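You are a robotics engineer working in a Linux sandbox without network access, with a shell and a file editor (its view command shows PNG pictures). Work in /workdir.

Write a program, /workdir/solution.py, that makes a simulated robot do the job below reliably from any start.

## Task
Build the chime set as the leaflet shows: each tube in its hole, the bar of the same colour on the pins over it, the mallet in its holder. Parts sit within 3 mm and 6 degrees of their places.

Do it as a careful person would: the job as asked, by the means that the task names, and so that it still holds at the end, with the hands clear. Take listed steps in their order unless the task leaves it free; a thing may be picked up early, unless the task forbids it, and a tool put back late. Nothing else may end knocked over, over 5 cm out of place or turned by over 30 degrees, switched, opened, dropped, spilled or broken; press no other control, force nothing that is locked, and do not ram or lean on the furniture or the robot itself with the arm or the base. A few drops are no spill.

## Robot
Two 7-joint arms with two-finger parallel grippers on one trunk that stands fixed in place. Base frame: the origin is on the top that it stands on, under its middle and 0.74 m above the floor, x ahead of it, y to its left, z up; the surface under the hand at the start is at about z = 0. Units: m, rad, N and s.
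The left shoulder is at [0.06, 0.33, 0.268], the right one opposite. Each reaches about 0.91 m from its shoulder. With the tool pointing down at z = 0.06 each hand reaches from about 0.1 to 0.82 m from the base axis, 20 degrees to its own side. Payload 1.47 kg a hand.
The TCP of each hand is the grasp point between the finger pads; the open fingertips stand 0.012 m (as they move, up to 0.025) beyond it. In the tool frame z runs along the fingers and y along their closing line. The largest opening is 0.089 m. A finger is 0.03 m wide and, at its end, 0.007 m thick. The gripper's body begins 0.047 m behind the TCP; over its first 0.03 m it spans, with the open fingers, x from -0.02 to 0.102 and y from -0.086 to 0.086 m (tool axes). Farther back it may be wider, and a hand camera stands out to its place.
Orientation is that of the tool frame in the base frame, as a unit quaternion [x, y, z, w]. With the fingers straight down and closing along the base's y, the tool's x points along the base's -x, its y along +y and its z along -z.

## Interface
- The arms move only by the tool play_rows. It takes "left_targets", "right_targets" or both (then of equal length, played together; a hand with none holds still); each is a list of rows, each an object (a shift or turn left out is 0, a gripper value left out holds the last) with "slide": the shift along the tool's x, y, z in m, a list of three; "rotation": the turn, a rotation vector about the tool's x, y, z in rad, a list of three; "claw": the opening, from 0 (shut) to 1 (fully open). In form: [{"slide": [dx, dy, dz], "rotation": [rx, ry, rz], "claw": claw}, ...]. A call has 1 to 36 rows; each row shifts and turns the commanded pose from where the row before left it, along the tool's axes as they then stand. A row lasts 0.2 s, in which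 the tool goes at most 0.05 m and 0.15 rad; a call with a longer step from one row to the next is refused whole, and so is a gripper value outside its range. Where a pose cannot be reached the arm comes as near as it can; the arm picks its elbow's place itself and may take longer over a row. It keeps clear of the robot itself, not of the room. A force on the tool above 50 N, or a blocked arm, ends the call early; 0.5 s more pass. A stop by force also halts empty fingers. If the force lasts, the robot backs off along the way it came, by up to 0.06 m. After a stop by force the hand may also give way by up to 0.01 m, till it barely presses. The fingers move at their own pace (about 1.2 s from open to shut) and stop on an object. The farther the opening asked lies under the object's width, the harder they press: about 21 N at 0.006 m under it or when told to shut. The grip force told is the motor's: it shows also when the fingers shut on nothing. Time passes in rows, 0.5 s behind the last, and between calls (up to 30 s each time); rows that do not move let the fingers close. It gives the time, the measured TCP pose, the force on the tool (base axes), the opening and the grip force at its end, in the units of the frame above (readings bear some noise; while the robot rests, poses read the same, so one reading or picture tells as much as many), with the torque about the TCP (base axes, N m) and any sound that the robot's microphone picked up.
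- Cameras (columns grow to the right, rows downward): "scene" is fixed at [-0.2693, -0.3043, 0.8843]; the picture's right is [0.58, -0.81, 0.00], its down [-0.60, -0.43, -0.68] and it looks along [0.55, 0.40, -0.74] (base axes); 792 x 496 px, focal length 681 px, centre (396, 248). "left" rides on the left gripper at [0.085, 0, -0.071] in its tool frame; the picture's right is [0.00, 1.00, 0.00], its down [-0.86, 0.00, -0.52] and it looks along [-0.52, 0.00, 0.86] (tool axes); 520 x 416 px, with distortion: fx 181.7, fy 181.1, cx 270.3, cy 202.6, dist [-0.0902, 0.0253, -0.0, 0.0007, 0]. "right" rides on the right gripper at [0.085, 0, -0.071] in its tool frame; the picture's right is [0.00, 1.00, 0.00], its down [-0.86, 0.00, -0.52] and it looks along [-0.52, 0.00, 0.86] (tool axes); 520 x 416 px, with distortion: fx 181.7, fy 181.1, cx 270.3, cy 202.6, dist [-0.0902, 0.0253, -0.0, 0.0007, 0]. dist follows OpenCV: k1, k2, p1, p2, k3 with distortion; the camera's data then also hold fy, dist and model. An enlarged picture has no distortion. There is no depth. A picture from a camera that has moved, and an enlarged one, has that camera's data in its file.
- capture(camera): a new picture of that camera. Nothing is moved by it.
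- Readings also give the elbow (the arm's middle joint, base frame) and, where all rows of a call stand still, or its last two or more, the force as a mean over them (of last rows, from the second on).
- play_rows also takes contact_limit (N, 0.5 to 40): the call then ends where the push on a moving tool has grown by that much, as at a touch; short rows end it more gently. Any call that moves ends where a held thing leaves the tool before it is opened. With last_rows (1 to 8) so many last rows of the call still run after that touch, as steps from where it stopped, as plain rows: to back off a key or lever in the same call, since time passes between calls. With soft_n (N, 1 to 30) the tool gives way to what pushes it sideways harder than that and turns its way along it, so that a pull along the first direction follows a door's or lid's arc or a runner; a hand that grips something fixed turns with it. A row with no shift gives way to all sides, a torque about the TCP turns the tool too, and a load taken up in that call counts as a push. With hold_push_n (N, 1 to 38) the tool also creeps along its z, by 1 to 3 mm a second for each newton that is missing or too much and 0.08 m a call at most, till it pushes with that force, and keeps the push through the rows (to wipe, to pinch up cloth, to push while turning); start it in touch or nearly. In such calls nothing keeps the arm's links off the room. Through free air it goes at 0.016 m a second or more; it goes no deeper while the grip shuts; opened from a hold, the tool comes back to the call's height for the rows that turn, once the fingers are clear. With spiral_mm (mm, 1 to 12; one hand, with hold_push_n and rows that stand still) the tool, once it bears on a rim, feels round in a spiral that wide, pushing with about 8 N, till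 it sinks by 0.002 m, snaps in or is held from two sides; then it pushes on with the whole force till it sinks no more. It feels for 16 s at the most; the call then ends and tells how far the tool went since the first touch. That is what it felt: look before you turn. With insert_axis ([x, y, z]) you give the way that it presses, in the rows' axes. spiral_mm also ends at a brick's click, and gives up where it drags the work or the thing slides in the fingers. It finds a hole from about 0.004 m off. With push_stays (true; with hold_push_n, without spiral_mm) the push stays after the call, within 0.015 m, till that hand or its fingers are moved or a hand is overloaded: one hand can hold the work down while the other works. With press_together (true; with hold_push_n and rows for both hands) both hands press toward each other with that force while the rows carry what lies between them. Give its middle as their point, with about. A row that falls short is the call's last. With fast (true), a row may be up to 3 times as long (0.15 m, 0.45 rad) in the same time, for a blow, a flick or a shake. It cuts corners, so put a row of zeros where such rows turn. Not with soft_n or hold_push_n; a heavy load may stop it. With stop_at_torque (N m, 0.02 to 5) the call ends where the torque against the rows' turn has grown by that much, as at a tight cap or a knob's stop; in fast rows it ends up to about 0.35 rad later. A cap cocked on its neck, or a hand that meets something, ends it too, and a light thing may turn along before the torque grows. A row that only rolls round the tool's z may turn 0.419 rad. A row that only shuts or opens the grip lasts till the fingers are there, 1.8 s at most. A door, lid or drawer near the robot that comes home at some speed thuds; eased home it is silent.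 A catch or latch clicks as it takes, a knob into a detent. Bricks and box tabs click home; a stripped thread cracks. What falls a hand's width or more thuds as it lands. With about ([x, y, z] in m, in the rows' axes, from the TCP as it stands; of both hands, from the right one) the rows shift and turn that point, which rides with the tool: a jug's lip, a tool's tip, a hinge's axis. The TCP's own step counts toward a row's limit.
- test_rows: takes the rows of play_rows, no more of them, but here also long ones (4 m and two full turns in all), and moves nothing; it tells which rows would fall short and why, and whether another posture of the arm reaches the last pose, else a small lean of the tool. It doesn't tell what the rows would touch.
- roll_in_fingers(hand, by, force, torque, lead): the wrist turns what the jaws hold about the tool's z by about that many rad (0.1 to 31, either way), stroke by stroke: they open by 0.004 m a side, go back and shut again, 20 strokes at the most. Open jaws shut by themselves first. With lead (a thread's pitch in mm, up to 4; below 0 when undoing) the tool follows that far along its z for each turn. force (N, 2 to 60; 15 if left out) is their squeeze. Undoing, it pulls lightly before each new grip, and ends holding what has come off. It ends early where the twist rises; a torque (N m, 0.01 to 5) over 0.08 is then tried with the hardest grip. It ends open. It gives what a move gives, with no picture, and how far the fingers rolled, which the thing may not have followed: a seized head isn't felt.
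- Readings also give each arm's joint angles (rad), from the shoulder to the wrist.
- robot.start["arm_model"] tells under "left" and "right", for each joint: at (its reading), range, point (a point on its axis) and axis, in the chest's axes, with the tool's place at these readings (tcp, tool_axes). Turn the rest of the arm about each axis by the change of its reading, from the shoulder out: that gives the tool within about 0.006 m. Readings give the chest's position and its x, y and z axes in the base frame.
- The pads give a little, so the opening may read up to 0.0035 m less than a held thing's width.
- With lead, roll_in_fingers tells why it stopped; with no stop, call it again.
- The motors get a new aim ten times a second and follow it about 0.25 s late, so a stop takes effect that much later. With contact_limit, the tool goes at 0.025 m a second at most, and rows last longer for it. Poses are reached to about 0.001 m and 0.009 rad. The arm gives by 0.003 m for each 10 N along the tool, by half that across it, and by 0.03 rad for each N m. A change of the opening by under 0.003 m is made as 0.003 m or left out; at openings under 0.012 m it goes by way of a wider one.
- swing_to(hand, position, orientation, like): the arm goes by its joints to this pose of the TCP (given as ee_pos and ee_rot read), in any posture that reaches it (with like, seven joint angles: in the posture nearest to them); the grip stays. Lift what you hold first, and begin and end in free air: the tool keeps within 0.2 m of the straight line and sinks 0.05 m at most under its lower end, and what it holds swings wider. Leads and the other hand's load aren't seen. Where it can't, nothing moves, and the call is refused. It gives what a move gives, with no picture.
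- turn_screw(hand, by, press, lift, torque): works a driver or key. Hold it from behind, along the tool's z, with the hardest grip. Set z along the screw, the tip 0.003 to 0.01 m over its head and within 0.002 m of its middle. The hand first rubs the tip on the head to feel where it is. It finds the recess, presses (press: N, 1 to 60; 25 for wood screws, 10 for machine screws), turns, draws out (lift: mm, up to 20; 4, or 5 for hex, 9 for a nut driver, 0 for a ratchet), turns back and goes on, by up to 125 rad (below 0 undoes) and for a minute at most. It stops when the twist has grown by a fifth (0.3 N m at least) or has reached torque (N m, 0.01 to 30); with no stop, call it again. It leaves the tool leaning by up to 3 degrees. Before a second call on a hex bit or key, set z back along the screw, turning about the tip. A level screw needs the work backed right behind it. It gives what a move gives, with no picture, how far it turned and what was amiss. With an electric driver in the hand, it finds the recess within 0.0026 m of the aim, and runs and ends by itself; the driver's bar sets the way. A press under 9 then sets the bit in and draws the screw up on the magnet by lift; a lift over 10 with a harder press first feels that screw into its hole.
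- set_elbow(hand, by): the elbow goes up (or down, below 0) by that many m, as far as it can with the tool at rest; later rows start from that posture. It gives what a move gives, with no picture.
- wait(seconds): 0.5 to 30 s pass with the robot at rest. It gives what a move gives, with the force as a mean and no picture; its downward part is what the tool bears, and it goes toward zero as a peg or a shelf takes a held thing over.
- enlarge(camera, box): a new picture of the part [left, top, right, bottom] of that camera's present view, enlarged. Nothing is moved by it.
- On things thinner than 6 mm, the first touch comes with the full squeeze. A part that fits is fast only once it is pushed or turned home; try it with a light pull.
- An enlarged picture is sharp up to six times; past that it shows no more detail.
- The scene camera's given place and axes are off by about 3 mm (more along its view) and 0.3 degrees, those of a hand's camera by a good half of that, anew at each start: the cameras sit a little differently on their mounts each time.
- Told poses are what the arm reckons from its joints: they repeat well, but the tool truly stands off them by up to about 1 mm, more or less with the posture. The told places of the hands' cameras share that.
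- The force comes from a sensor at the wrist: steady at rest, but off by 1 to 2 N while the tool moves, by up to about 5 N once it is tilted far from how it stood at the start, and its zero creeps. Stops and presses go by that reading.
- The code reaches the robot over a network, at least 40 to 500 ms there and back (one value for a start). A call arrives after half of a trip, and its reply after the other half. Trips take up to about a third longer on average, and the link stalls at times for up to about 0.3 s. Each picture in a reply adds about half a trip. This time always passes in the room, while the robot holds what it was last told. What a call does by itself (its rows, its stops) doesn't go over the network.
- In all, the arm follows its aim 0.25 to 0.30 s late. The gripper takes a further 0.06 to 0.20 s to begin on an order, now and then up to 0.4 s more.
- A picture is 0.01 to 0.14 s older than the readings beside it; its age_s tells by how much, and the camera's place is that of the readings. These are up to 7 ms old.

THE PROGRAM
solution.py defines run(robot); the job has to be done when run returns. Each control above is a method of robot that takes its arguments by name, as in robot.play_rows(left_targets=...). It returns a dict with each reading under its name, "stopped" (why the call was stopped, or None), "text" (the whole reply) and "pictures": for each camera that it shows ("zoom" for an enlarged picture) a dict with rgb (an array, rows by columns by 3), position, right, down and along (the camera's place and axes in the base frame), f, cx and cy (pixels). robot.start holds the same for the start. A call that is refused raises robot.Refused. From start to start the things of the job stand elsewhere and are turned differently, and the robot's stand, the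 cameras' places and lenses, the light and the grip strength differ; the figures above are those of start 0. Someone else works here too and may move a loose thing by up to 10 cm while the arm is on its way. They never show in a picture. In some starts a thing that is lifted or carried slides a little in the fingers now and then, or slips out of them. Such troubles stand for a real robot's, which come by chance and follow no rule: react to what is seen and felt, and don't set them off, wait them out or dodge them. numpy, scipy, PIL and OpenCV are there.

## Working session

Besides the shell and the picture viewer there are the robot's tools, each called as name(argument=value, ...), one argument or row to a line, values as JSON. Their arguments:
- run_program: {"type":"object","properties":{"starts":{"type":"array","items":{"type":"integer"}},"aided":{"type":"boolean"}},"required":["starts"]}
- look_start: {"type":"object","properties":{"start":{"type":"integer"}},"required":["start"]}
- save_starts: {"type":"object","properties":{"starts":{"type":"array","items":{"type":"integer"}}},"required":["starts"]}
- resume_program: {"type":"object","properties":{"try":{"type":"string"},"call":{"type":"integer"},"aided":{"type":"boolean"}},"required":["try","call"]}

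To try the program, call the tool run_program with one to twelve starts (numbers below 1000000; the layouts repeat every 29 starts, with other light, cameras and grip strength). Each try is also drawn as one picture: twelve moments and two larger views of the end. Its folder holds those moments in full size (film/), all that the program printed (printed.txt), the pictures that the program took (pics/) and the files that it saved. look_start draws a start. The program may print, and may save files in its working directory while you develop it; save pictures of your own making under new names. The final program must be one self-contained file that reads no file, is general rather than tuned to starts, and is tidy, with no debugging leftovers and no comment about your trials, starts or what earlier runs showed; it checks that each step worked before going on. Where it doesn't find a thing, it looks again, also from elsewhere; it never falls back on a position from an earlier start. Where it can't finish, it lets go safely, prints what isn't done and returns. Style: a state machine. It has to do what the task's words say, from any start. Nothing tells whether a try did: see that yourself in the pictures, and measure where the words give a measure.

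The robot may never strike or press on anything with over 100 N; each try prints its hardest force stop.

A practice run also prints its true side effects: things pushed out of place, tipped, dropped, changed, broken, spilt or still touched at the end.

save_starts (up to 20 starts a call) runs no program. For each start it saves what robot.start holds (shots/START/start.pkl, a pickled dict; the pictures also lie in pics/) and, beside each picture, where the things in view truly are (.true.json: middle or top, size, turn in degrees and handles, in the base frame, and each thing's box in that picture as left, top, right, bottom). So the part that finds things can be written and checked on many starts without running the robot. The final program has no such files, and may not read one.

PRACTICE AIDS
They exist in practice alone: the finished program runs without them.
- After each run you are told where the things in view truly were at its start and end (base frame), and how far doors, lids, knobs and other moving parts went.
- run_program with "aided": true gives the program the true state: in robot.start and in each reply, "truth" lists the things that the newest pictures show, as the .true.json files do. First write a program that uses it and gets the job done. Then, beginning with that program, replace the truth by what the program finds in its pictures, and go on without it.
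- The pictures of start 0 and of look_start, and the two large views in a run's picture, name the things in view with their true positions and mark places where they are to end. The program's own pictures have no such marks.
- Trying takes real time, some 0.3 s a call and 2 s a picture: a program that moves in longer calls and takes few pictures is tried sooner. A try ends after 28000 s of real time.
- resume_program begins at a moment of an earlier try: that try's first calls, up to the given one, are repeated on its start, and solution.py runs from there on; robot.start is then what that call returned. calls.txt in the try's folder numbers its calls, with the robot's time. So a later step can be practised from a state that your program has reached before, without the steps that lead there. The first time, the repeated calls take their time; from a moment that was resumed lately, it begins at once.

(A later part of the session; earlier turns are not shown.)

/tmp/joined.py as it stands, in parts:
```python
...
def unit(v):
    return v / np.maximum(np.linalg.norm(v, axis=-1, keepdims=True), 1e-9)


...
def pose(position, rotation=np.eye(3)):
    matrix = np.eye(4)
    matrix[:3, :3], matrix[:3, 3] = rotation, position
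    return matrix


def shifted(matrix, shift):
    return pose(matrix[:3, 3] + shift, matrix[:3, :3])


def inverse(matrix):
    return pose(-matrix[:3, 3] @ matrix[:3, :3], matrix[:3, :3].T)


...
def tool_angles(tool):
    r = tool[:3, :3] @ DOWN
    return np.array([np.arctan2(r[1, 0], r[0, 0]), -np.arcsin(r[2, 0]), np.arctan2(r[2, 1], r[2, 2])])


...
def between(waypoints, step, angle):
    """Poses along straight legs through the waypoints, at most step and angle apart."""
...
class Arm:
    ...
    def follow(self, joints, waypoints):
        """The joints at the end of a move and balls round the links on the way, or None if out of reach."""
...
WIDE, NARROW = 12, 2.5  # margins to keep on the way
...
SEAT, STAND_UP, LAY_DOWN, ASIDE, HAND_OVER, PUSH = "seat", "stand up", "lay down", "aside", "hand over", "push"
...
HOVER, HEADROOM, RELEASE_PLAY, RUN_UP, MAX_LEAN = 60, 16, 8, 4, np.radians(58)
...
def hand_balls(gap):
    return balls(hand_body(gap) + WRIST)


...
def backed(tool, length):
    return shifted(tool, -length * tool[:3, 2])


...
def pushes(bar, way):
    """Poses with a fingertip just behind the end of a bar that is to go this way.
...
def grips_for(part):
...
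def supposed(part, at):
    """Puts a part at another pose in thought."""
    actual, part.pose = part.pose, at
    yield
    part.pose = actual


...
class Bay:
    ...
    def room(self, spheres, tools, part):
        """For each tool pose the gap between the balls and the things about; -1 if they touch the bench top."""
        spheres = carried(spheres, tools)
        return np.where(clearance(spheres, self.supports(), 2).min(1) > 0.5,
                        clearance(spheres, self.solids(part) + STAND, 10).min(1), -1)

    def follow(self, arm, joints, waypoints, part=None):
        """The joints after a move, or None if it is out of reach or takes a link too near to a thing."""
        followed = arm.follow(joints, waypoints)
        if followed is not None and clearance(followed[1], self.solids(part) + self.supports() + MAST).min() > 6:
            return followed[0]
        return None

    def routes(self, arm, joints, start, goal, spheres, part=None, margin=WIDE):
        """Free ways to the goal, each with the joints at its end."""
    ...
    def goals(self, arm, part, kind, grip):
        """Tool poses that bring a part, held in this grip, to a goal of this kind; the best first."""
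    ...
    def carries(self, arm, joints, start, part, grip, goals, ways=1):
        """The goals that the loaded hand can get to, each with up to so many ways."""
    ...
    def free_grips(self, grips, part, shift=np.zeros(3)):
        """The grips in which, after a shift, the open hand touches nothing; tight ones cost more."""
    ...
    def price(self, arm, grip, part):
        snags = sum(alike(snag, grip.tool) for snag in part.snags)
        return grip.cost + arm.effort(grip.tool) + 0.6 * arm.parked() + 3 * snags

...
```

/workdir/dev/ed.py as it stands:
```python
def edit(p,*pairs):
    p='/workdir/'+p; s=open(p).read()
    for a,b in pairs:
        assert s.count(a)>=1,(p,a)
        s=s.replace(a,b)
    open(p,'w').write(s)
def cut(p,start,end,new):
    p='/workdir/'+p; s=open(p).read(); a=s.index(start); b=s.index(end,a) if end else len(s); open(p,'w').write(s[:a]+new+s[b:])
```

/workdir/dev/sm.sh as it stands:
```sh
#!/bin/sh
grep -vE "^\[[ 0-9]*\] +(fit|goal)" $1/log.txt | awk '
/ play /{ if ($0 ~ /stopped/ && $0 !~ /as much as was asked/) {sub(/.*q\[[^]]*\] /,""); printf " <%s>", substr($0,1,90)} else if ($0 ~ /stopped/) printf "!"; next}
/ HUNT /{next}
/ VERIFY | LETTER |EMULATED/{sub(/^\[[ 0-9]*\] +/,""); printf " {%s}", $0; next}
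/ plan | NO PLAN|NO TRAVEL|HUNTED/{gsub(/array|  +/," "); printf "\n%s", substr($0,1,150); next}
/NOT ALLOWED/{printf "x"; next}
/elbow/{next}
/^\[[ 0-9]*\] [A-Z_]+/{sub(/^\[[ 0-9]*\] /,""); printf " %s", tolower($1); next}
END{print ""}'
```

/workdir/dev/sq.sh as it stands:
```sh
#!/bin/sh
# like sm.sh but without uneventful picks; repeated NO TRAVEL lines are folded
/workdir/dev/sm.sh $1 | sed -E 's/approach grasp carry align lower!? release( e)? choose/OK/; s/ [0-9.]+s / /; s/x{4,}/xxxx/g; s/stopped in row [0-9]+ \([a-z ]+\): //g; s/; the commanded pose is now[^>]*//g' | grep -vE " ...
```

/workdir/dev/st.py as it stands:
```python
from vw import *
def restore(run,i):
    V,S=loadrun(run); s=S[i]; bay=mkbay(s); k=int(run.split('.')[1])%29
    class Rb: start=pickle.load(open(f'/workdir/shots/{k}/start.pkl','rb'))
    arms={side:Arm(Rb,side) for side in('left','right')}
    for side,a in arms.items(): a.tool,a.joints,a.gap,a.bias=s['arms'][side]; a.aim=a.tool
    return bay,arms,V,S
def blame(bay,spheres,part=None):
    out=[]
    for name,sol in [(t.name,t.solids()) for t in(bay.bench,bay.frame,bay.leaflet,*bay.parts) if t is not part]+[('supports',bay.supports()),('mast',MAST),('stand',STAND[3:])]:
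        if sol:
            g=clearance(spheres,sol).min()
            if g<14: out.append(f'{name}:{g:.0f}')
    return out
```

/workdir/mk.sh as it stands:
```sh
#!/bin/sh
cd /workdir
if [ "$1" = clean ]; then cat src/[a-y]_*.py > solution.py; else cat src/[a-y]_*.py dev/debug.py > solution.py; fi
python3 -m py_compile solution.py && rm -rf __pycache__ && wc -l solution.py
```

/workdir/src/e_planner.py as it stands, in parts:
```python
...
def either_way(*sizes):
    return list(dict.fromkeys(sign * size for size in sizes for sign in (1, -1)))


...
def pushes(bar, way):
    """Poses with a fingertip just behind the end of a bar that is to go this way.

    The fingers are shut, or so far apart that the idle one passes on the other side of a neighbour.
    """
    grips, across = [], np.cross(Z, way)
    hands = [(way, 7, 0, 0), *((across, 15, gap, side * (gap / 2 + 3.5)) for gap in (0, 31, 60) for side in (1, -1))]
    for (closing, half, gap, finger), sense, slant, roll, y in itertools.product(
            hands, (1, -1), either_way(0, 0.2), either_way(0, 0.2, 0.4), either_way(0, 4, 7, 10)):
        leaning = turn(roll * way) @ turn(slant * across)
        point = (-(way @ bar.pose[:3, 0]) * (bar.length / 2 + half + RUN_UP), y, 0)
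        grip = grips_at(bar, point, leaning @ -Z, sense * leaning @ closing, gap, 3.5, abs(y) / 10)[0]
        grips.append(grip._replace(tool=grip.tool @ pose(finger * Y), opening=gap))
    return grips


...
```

resume_program(
  try="025_start26",
  call=575,
  aided=true,
)

```text
start 26: the program ran to its end; ended at 1149 s after 120 calls; force stops 0; side effects: none; picture: runs/028_start26/film.png
truly, at the start (base frame, m): resonator tube middle [0.103, -0.133, 0.038], turned -138.0 degrees; chime bar middle [0.235, 0.407, 0.025], turned -90.0 degrees; resonator tube middle [0.269, -0.068, 0.045], turned -82.0 degrees; chime bar middle [0.235, 0.319, 0.025], turned -90.0 degrees; resonator tube middle [0.207, -0.303, 0.029], turned -41.0 degrees; chime bar middle [0.235, 0.495, 0.025], turned -90.0 degrees; resonator tube middle [0.12, -0.027, 0.024], turned -54.0 degrees; chime bar middle [0.235, 0.363, 0.025], turned -90.0 degrees; resonator tube middle [0.224, -0.119, 0.033], turned -95.0 degrees; chime bar middle [0.235, 0.451, 0.025], turned -90.0 degrees; chime mallet middle [0.29, -0.22, 0.101], turned -90.0 degrees; sliding door middle [0.49, 0.119, 0.301], slid to 0.97 (shut 0.0, open 0.97); chime set leaflet middle [0.407, 0.13, 0.149], turned -90.0 degrees; chime frame middle [0.235, 0.127, 0.064], turned -90.0 degrees; chime work board middle [0.235, 0.13, 0.026], turned -90.0 degrees
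truly, at the end (base frame, m): resonator tube middle [0.234, 0.227, 0.061], turned -70.0 degrees; chime bar middle [0.236, 0.228, 0.107], turned -89.0 degrees; resonator tube middle [0.236, 0.184, 0.065], turned -9.0 degrees; chime bar middle [0.234, 0.182, 0.107], turned -90.0 degrees; resonator tube middle [0.235, 0.138, 0.069], turned -56.0 degrees; chime bar middle [0.235, 0.138, 0.107], turned -90.0 degrees; chime bar middle [0.236, 0.092, 0.107], turned -90.0 degrees; resonator tube middle [0.236, 0.048, 0.077], turned -20.0 degrees; chime bar middle [0.235, 0.048, 0.107], turned -90.0 degrees; chime mallet middle [0.284, -0.009, 0.146], turned -121.0 degrees; sliding door middle [0.49, 0.119, 0.301], slid to 0.97 (shut 0.0, open 0.97); chime set leaflet middle [0.407, 0.13, 0.149], turned -90.0 degrees; chime frame middle [0.235, 0.127, 0.064], turned -90.0 degrees
truly, parts that move: sliding door slides from 0 (shut) to 970 (open) mm: 970 at the start, 970 to 970 on the way, 970 at the end
The chime set is built.
```

```bash
cd /workdir; for d in runs/02[678]_*; do echo "== $d"; dev/sq.sh $d | cut -c1-250 | head -14; done
```

```text
== runs/026_start17
 choose
[ 571 796] NO PLAN blue bar [286. 253.8 99.8] z[-0. 21.7 53. ] yaw-179.8 2.4s
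[ 578 796] plan blue bar left RESCUE push [-52. -0.2 0. ] at[358. 257.8 119.2] [90 0 0] c2.1 approach push recover {VERIFY v4 n4 blue bar q0.97 0}
[ 631 855] HUNTED blue bar [-46.4 113.8 93.9] z[ -0. -10.9 56.2] yaw-175.7 [( ([-0.7, -0. , -0.5]), 11)] [] choose
[ 673 902] plan mallet right seat at[ 340.7 -220.1 186.2] [-165 0 0] w24/36 c0.0 m12 approach grasp carry align lower nestle release choose check finish
== runs/027_start20
 choose
[ 487 600] NO PLAN blue bar [284.1 157.3 97.8] z[ 0.1 34.4 45.8] yaw179.7 6.4sxxxx
[ 603 665] NO PLAN to rescue blue bar {VERIFY v4 n4 blue bar q0.92 1}
[ 659 719] HUNTED blue bar [-1.1 20.4 97.7] z[ 0.1 34. 46.1] yaw179.8 [( ([-0. , 2.1, 0.3]), 141)] [] choose
[ 662 719] NO PLAN blue bar [284. 157.3 97.7] z[ 0.1 34. 46.1] yaw179.7 3.1sxxxx
[ 725 756] NO PLAN to rescue blue bar {VERIFY v12 n4 blue bar q0.91 1}
[ 776 797] HUNTED blue bar [-1.3 20.4 97.9] z[ 0.1 33.3 46.6] yaw179.8 [( ([0.1, 2.1, 0.1]), 141)] [] choose
[ 779 797] NO PLAN blue bar [283.9 157.3 97.9] z[ 0.1 33.3 46.6] yaw179.7 3.2sxxxx
[ 862 824] NO PLAN to rescue blue bar {VERIFY v20 n4 blue bar q0.91 1}
[ 909 885] HUNTED blue bar [-1.1 20.3 98.1] z[ 0.1 33.9 46.2] yaw179.7 [( ([ 0. , 2.2, -0.1]), 141)] [] choose
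[ 912 885] NO PLAN blue bar [284. 157.3 98.1] z[ 0.1 33.9 46.2] yaw179.7 3.1sxxxx
[ 969 922] NO PLAN to rescue blue bar {VERIFY v28 n4 blue bar q0.92 1}
[1012 963] HUNTED blue bar [-1.1 20.5 98.1] z[ 0.1 33.8 46.3] yaw179.8 [( ([-0.1, 2. , -0.1]), 141)] [] choose
[1015 972] plan mallet right seat at[ 340.2 -221.7 186.2] [-165 0 0] w24/36 c0.0 m12 approach grasp carry align lower nestle release choose check finish
== runs/028_start26
 choose
[ 867 997] NO PLAN green bar [235.6 253.7 94. ] z[ -0.1 -11.3 56.2] yaw-178.7 3.9sxxxx
[ 914 1013] plan green bar left RESCUE push [-52. -1.2 -0. ] at[318.6 274.7 116. ] [1 0 0] c1.2 approach push recover {VERIFY v4 n4 green bar q0.96 0}
[ 997 1067] HUNTED green bar [-47.3 115.6 93.7] z[ -0.2 -11.2 56.2] yaw-178.7 [( ([ 0.3, 0.8, -0.2]), 12)] [] choosexxxx
[1064 1112] plan mallet right seat at[ 289.1 -220.8 186.2] [-150 0 0] w24/36 c0.0 m12 approach grasp carry align lower nestle release choose check finish
```

```bash
cd /workdir; grep "NOT ALLOWED" runs/027_start20/log.txt | cut -c1-220 | head -12;  grep -c "NOT ALLOWED" runs/027_start20/log.txt; grep -A5 "PUSH" runs/026_start17/log.txt runs/028_start26/log.txt | cut -c24-200
```

```text
[ 516  600]     NOT ALLOWED left [230.2  42.2 124.5] [180   0 -14] left hand would fall short: row 4, 5 (row 4: joint 2, 4 at its end (1 is at the shoulder); short by 0.021 m and 0.0 rad; another posture of the arm reach
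[ 558  600]     NOT ALLOWED left [ 159.9 -126.2   40.4] [180   0   5] left hand would fall short: row 4, 5, 8, 9 (row 4: joint 2, 4 at its end (1 is at the shoulder); short by 0.021 m and 0.0 rad; another posture of the 
[ 559  600]     NOT ALLOWED left [230.4 439.7  50.4] [180   0   5] left hand would fall short: row 4, 5 (row 4: joint 2, 4 at its end (1 is at the shoulder); short by 0.021 m and 0.0 rad; another posture of the arm reach
[ 576  600]     NOT ALLOWED left [216.9 436.6  56.4] [167   6 -65] left hand would fall short: row 7, 8, 9 (row 7: the arm would meet the robot's body; short by 0.019 m and 0.017 rad; no clear posture reaches the last po
[ 577  600]     NOT ALLOWED left [216.9 447.6  56.4] [167   6 -65] left hand would fall short: row 7, 8, 9 (row 7: the arm would meet the robot's body; short by 0.033 m and 0.035 rad; no clear posture reaches the last po
[ 679  719]     NOT ALLOWED left [230.2  42.2 124.5] [180   0 -14] left hand would fall short: row 5 (row 5: joint 2, 4 at its end (1 is at the shoulder); short by 0.018 m and 0.0 rad; another posture of the arm reaches 
[ 705  719]     NOT ALLOWED left [ 159.9 -126.2   40.4] [180   0   4] left hand would fall short: row 5, 9, 10 (row 5: joint 2, 4 at its end (1 is at the shoulder); short by 0.018 m and 0.0 rad; another posture of the ar
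[ 706  719]     NOT ALLOWED left [230.4 439.7  50.4] [180   0   4] left hand would fall short: row 5 (row 5: joint 2, 4 at its end (1 is at the shoulder); short by 0.018 m and 0.0 rad; another posture of the arm reaches 
[ 716  756]     NOT ALLOWED right [ 277.1 -126.9   42.5] [  1 -14  -5] right hand would fall short: row 7 (row 7: the arm is stretched; short by 0.024 m and 0.0 rad; another posture of the arm reaches the last pose)
[ 719  756]     NOT ALLOWED right [ 277.  -161.9   42.5] [  1 -14  -5] right hand would fall short: row 7 (row 7: the arm is stretched; short by 0.024 m and 0.0 rad; another posture of the arm reaches the last pose)
[ 796  797]     NOT ALLOWED left [230.2  42.2 124.5] [180   0 -14] left hand would fall short: row 5 (row 5: joint 2, 4 at its end (1 is at the shoulder); short by 0.008 m and 0.0 rad; another posture of the arm reaches 
[ 825  824]     NOT ALLOWED right [ 267.1 -126.9   42.4] [  1 -14  -4] right hand would fall short: row 5 (row 5: the arm is stretched; short by 0.02 m and 0.14 rad; another posture of the arm reaches the last pose)
22
t:[ 580  806] PUSH blue bar
t-[ 582  808]     play left n5  -> [357.6 258.  132.6] [90.3  0.2  0. ] gap0.0 F[-0.1 -0.6 -0.4] q[ 0.5 -0.4 -0.3  2.7 -0.2  0.8 -1.2] 
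t-[ 583  811]     play left n7 4 -> [357.5 257.8 119.3] [90.3  0.2  0. ] gap0.0 F[-0.3 -0.6 -0.2] q[ 0.5 -0.4 -0.3  2.8 -0.2  0.8 -1.2] 
t-[ 589  815]     play left n18 8 -> [305.9 257.3 118.9] [90.2  0.1 -0.1] gap0.0 F[ 0.2 -0.5 -0.5] q[ 0.5 -0.6 -0.2  2.9 -0.2  0.8 -1.1] 
t-[ 591  817]     play left n6  -> [305.3 257.5 179.5] [90.2  0.1 -0.1] gap0.0 F[-0.1 -0.5 -0.3] q[ 0.5 -0.8 -0.2  2.8 -0.2  1.1 -1.1] 
t-[ 591  817] RECOVER blue bar

t:[ 926 1026] PUSH green bar
t-[ 927 1028]     play left n5  -> [318.9 274.8 129.2] [ 1.5 -0.1  0.1] gap30.9 F[ 1.   0.1 -0.5] q[ 1.3 -1.2 -1.1  2.8 -1.   1.4 -2.1] 
t-[ 930 1030]     play left n7 4 -> [319.4 275.1 116.3] [ 1.5 -0.2  0.1] gap30.9 F[ 0.9  0.2 -0.4] q[ 1.3 -1.2 -1.1  2.8 -1.   1.3 -2.1] 
t-[ 940 1034]     play left n18 8 -> [267.  274.  116.7] [1.5 0.2 0. ] gap30.9 F[ 1.4  0.2 -0.3] q[ 1.2 -1.3 -1.   3.  -0.9  1.4 -2.1] 
t-[ 943 1036]     play left n7  -> [267.4 273.8 176.7] [ 1.5  0.2 -0.1] gap30.9 F[ 1.  -0.1 -0.4] q[ 1.2 -1.3 -0.8  2.8 -0.8  1.6 -2.1] 
t-[ 943 1036] RECOVER green bar
```

```bash
cd /workdir/dev; cat > p5.py <<'E'
from st import *
bay,arms,V,S=restore('27.20',1); bar=bay.bars[4]; A=list(arms.values())
B=inverse(bay.bench.pose)
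actual=bar.pose; part=bar
for L in (48,-48):
    stroke=L*unit(actual[:3,0]*(1,1,0))
    print('pushes',len(bay.free_grips(pushes(bar,unit(stroke)),bar,stroke*52/48)))
    with supposed(bar,shifted(actual,stroke)):
        G=bay.free_grips(grips_for(bar),bar); print(len(G))
        for arm in A:
          for grip in sorted(G,key=lambda g:bay.price(arm,g,bar))[:40:8]:
            hover, lift = backed(grip.tool, HOVER), bay.lift(part, grip.tool)
            way=between([hover, grip.tool, *lift], 6, 1)
            r=bay.room(hand_balls(grip.opening), way, part)
            hand = hand_balls(max(grip.opening, round(arm.gap)))
            route=next(bay.routes(arm, arm.joints, arm.tool, hover, hand, None, WIDE),None)
            s=''
            if route:
                j=bay.follow(arm,route[1],[hover,grip.tool,*lift],part); s=f'follow {j}'
                if j is None:
                    f=arm.follow(route[1],[hover,grip.tool,*lift]); s+=str(f and blame(bay,f[1],part))
                else:
                  for kind in (SEAT,ASIDE): g=bay.goals(arm,part,kind,grip); s+=f' {kind} {len(g)} {len(list(bay.carries(arm,j,lift[-1],part,grip,g[:3])))}'
            print(L,arm.side,grip.opening,grip.tool[:3,3].round(),np.degrees(tool_angles(grip.tool)).round(),r.min().round(1),route is not None,s)
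E
python3 p5.py
```

```text
pushes 2
316
48 left 38 [184. 163. 113.] [174. -13.  23.] 9.6 True follow [ 1.03 -1.2  -0.76  3.05 -0.26  1.13  0.73] seat 1 1 aside 12 3
48 left 38 [194. 163. 113.] [180.   0.  23.] 1.8 True follow [ 0.89 -1.52 -0.6   3.21 -0.35  1.16  0.85] seat 1 1 aside 12 3
48 left 33 [181. 166. 112.] [180.   0.  30.] 10.0 True follow NoneNone
48 left 38 [184. 166. 112.] [ -7.  12. -30.] 8.4 False 
48 left 38 [185. 165. 115.] [174. -13.  23.] 9.6 True follow [ 1.03 -1.2  -0.76  3.04 -0.26  1.15  0.73] seat 1 1 aside 12 3
48 right 38 [181. 164. 113.] [180.   0.  23.] 10.0 True follow [ 0.87  0.67  0.69  1.45 -0.42  1.57  1.63] seat 1 1 aside 12 3
48 right 38 [184. 163. 113.] [ -6.  13. -23.] 9.6 True follow [ 1.59  0.68 -0.47  1.36  0.36  1.63 -2.01] seat 1 1 aside 12 3
48 right 38 [181. 164. 114.] [ -0.  -0. -23.] 10.0 True follow [ 1.6   0.58 -0.31  1.46  0.07  1.5  -1.85] seat 1 1 aside 12 3
48 right 33 [181. 168. 112.] [ -0.  -0. -36.] 10.0 False 
48 right 38 [184. 164. 114.] [174. -13.  23.] 9.6 True follow [ 0.91  0.69  0.5   1.37 -0.14  1.59  1.46] seat 1 1 aside 12 3
pushes 2
73
-48 left 38 [384. 162. 113.] [  5. -13. -23.] 7.3 True follow [ 1.53 -1.48 -1.29  2.79 -1.38  1.13 -1.88] seat 1 1 aside 12 3
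-48 left 33 [381. 162. 112.] [-168.   26.   25.] 1.6 True follow NoneNone
-48 left 38 [383. 168. 113.] [  8. -12. -37.] 3.3 True follow [ 0.43 -0.49 -0.19  2.9   1.02  0.51  2.6 ] seat 1 0 aside 12 0
-48 left 33 [381. 163. 114.] [-168.   26.   25.] 1.6 True follow NoneNone
-48 left 38 [380. 163. 115.] [-168.   26.   25.] 1.1 True follow NoneNone
-48 right 38 [384. 162. 113.] [  5. -13. -23.] 7.3 False 
-48 right 38 [381. 162. 112.] [-168.   26.   25.] 1.1 True follow [ 0.84  0.69  0.56  1.47 -0.93  1.46  1.54] seat 1 1 aside 12 3
-48 right 38 [383. 166. 115.] [  7. -12. -30.] 6.2 False 
-48 right 38 [391. 164. 112.] [ 15. -25. -33.] 3.6 True follow [ 1.45  0.76 -0.3   1.33 -0.45  1.38 -1.92] seat 1 1 aside 12 3
-48 right 33 [381. 163. 114.] [-168.   26.   25.] 1.6 True follow [ 0.84  0.69  0.57  1.47 -0.93  1.47  1.54] seat 1 1 aside 12 3
```

```bash
cd /workdir/dev; python3 - <<'E'
from ed import *
edit('src/e_planner.py',("either_way(0, 0.2, 0.4), either_way(0, 4, 7, 10)):","either_way(0, 0.2, 0.4), np.linspace(-10, 10, 15)):"))
E
cat > p5.py <<'E'
from st import *
for i in (0,1,2,3):
  bay,arms,V,S=restore('27.20',i); bar=bay.bars[4]; A=list(arms.values()); part=bar
  for L in (52,40,-52):
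    stroke=L*unit(bar.pose[:3,0]*(1,1,0)); G=bay.free_grips(pushes(bar,unit(stroke)),bar,stroke); out=[]
    for arm in A:
        n=[0,0,0]
        for grip in sorted(G,key=lambda g:bay.price(arm,g,bar))[:8]:
            end = shifted(grip.tool, stroke); way = [backed(grip.tool, HOVER), grip.tool, end, backed(end, HOVER)]
            if bay.room(hand_balls(grip.opening), between(way, 6, 1), part).min() < 1: continue
            n[0]+=1; route, joints = next(bay.routes(arm, arm.joints, arm.tool, way[0], hand_balls(44)), (None, None))
            n[1]+=bool(route); n[2]+=bool(route) and bay.follow(arm, joints, way, part) is not None
        out.append(n)
    print(i,L,len(G),out,[tuple(np.degrees(tool_angles(g.tool)).round().astype(int).tolist())+(g.opening,) for g in G][:6])
E
python3 p5.py
```

```text
0 52 12 [[4, 4, 4], [4, 4, 4]] [(180, 0, 0, 31), (180, 11, 0, 31), (0, 0, 0, 31), (0, 0, 11, 31), (0, -11, 0, 31), (0, 11, 0, 31)]
0 40 12 [[4, 4, 4], [4, 4, 4]] [(180, 0, 0, 31), (180, 11, 0, 31), (0, 0, 0, 31), (0, 0, 11, 31), (0, -11, 0, 31), (0, 11, 0, 31)]
0 -52 18 [[8, 8, 8], [8, 8, 8]] [(0, 0, 0, 31), (0, 0, 11, 31), (0, 0, 11, 31), (0, 11, 0, 31), (0, -11, 0, 31), (180, 0, 0, 31)]
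1 52 14 [[4, 4, 4], [4, 4, 4]] [(180, 0, 0, 31), (180, 11, 0, 31), (0, 0, 0, 31), (0, 0, 11, 31), (0, 0, 11, 31), (0, -11, 0, 31)]
1 40 12 [[4, 4, 4], [4, 4, 4]] [(180, 0, 0, 31), (180, 11, 0, 31), (0, 0, 0, 31), (0, 0, 11, 31), (0, -11, 0, 31), (0, 11, 0, 31)]
1 -52 18 [[8, 8, 8], [8, 8, 8]] [(0, 0, 0, 31), (0, 0, 11, 31), (0, 0, 11, 31), (0, 11, 0, 31), (0, -11, 0, 31), (180, 0, 0, 31)]
2 52 14 [[4, 4, 4], [4, 4, 4]] [(180, 0, 0, 31), (180, 11, 0, 31), (0, 0, 0, 31), (0, 0, 11, 31), (0, 0, 11, 31), (0, -11, 0, 31)]
2 40 14 [[4, 4, 4], [4, 4, 4]] [(180, 0, 0, 31), (180, 11, 0, 31), (0, 0, 0, 31), (0, 0, 11, 31), (0, 0, 11, 31), (0, -11, 0, 31)]
2 -52 16 [[8, 8, 8], [8, 8, 8]] [(0, 0, 0, 31), (0, 0, 11, 31), (0, 11, 0, 31), (0, -11, 0, 31), (180, 0, 0, 31), (180, 0, 11, 31)]
3 52 12 [[4, 4, 4], [4, 4, 4]] [(180, 0, 0, 31), (180, 11, 0, 31), (0, 0, 0, 31), (0, 0, 11, 31), (0, -11, 0, 31), (0, 11, 0, 31)]
3 40 12 [[4, 4, 4], [4, 4, 4]] [(180, 0, 0, 31), (180, 11, 0, 31), (0, 0, 0, 31), (0, 0, 11, 31), (0, -11, 0, 31), (0, 11, 0, 31)]
3 -52 18 [[8, 8, 8], [8, 8, 8]] [(0, 0, 0, 31), (0, 0, 11, 31), (0, 0, 11, 31), (0, 11, 0, 31), (0, -11, 0, 31), (180, 0, 0, 31)]
```

```bash
cd /workdir; ./mk.sh
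```

```text
1906 solution.py
```

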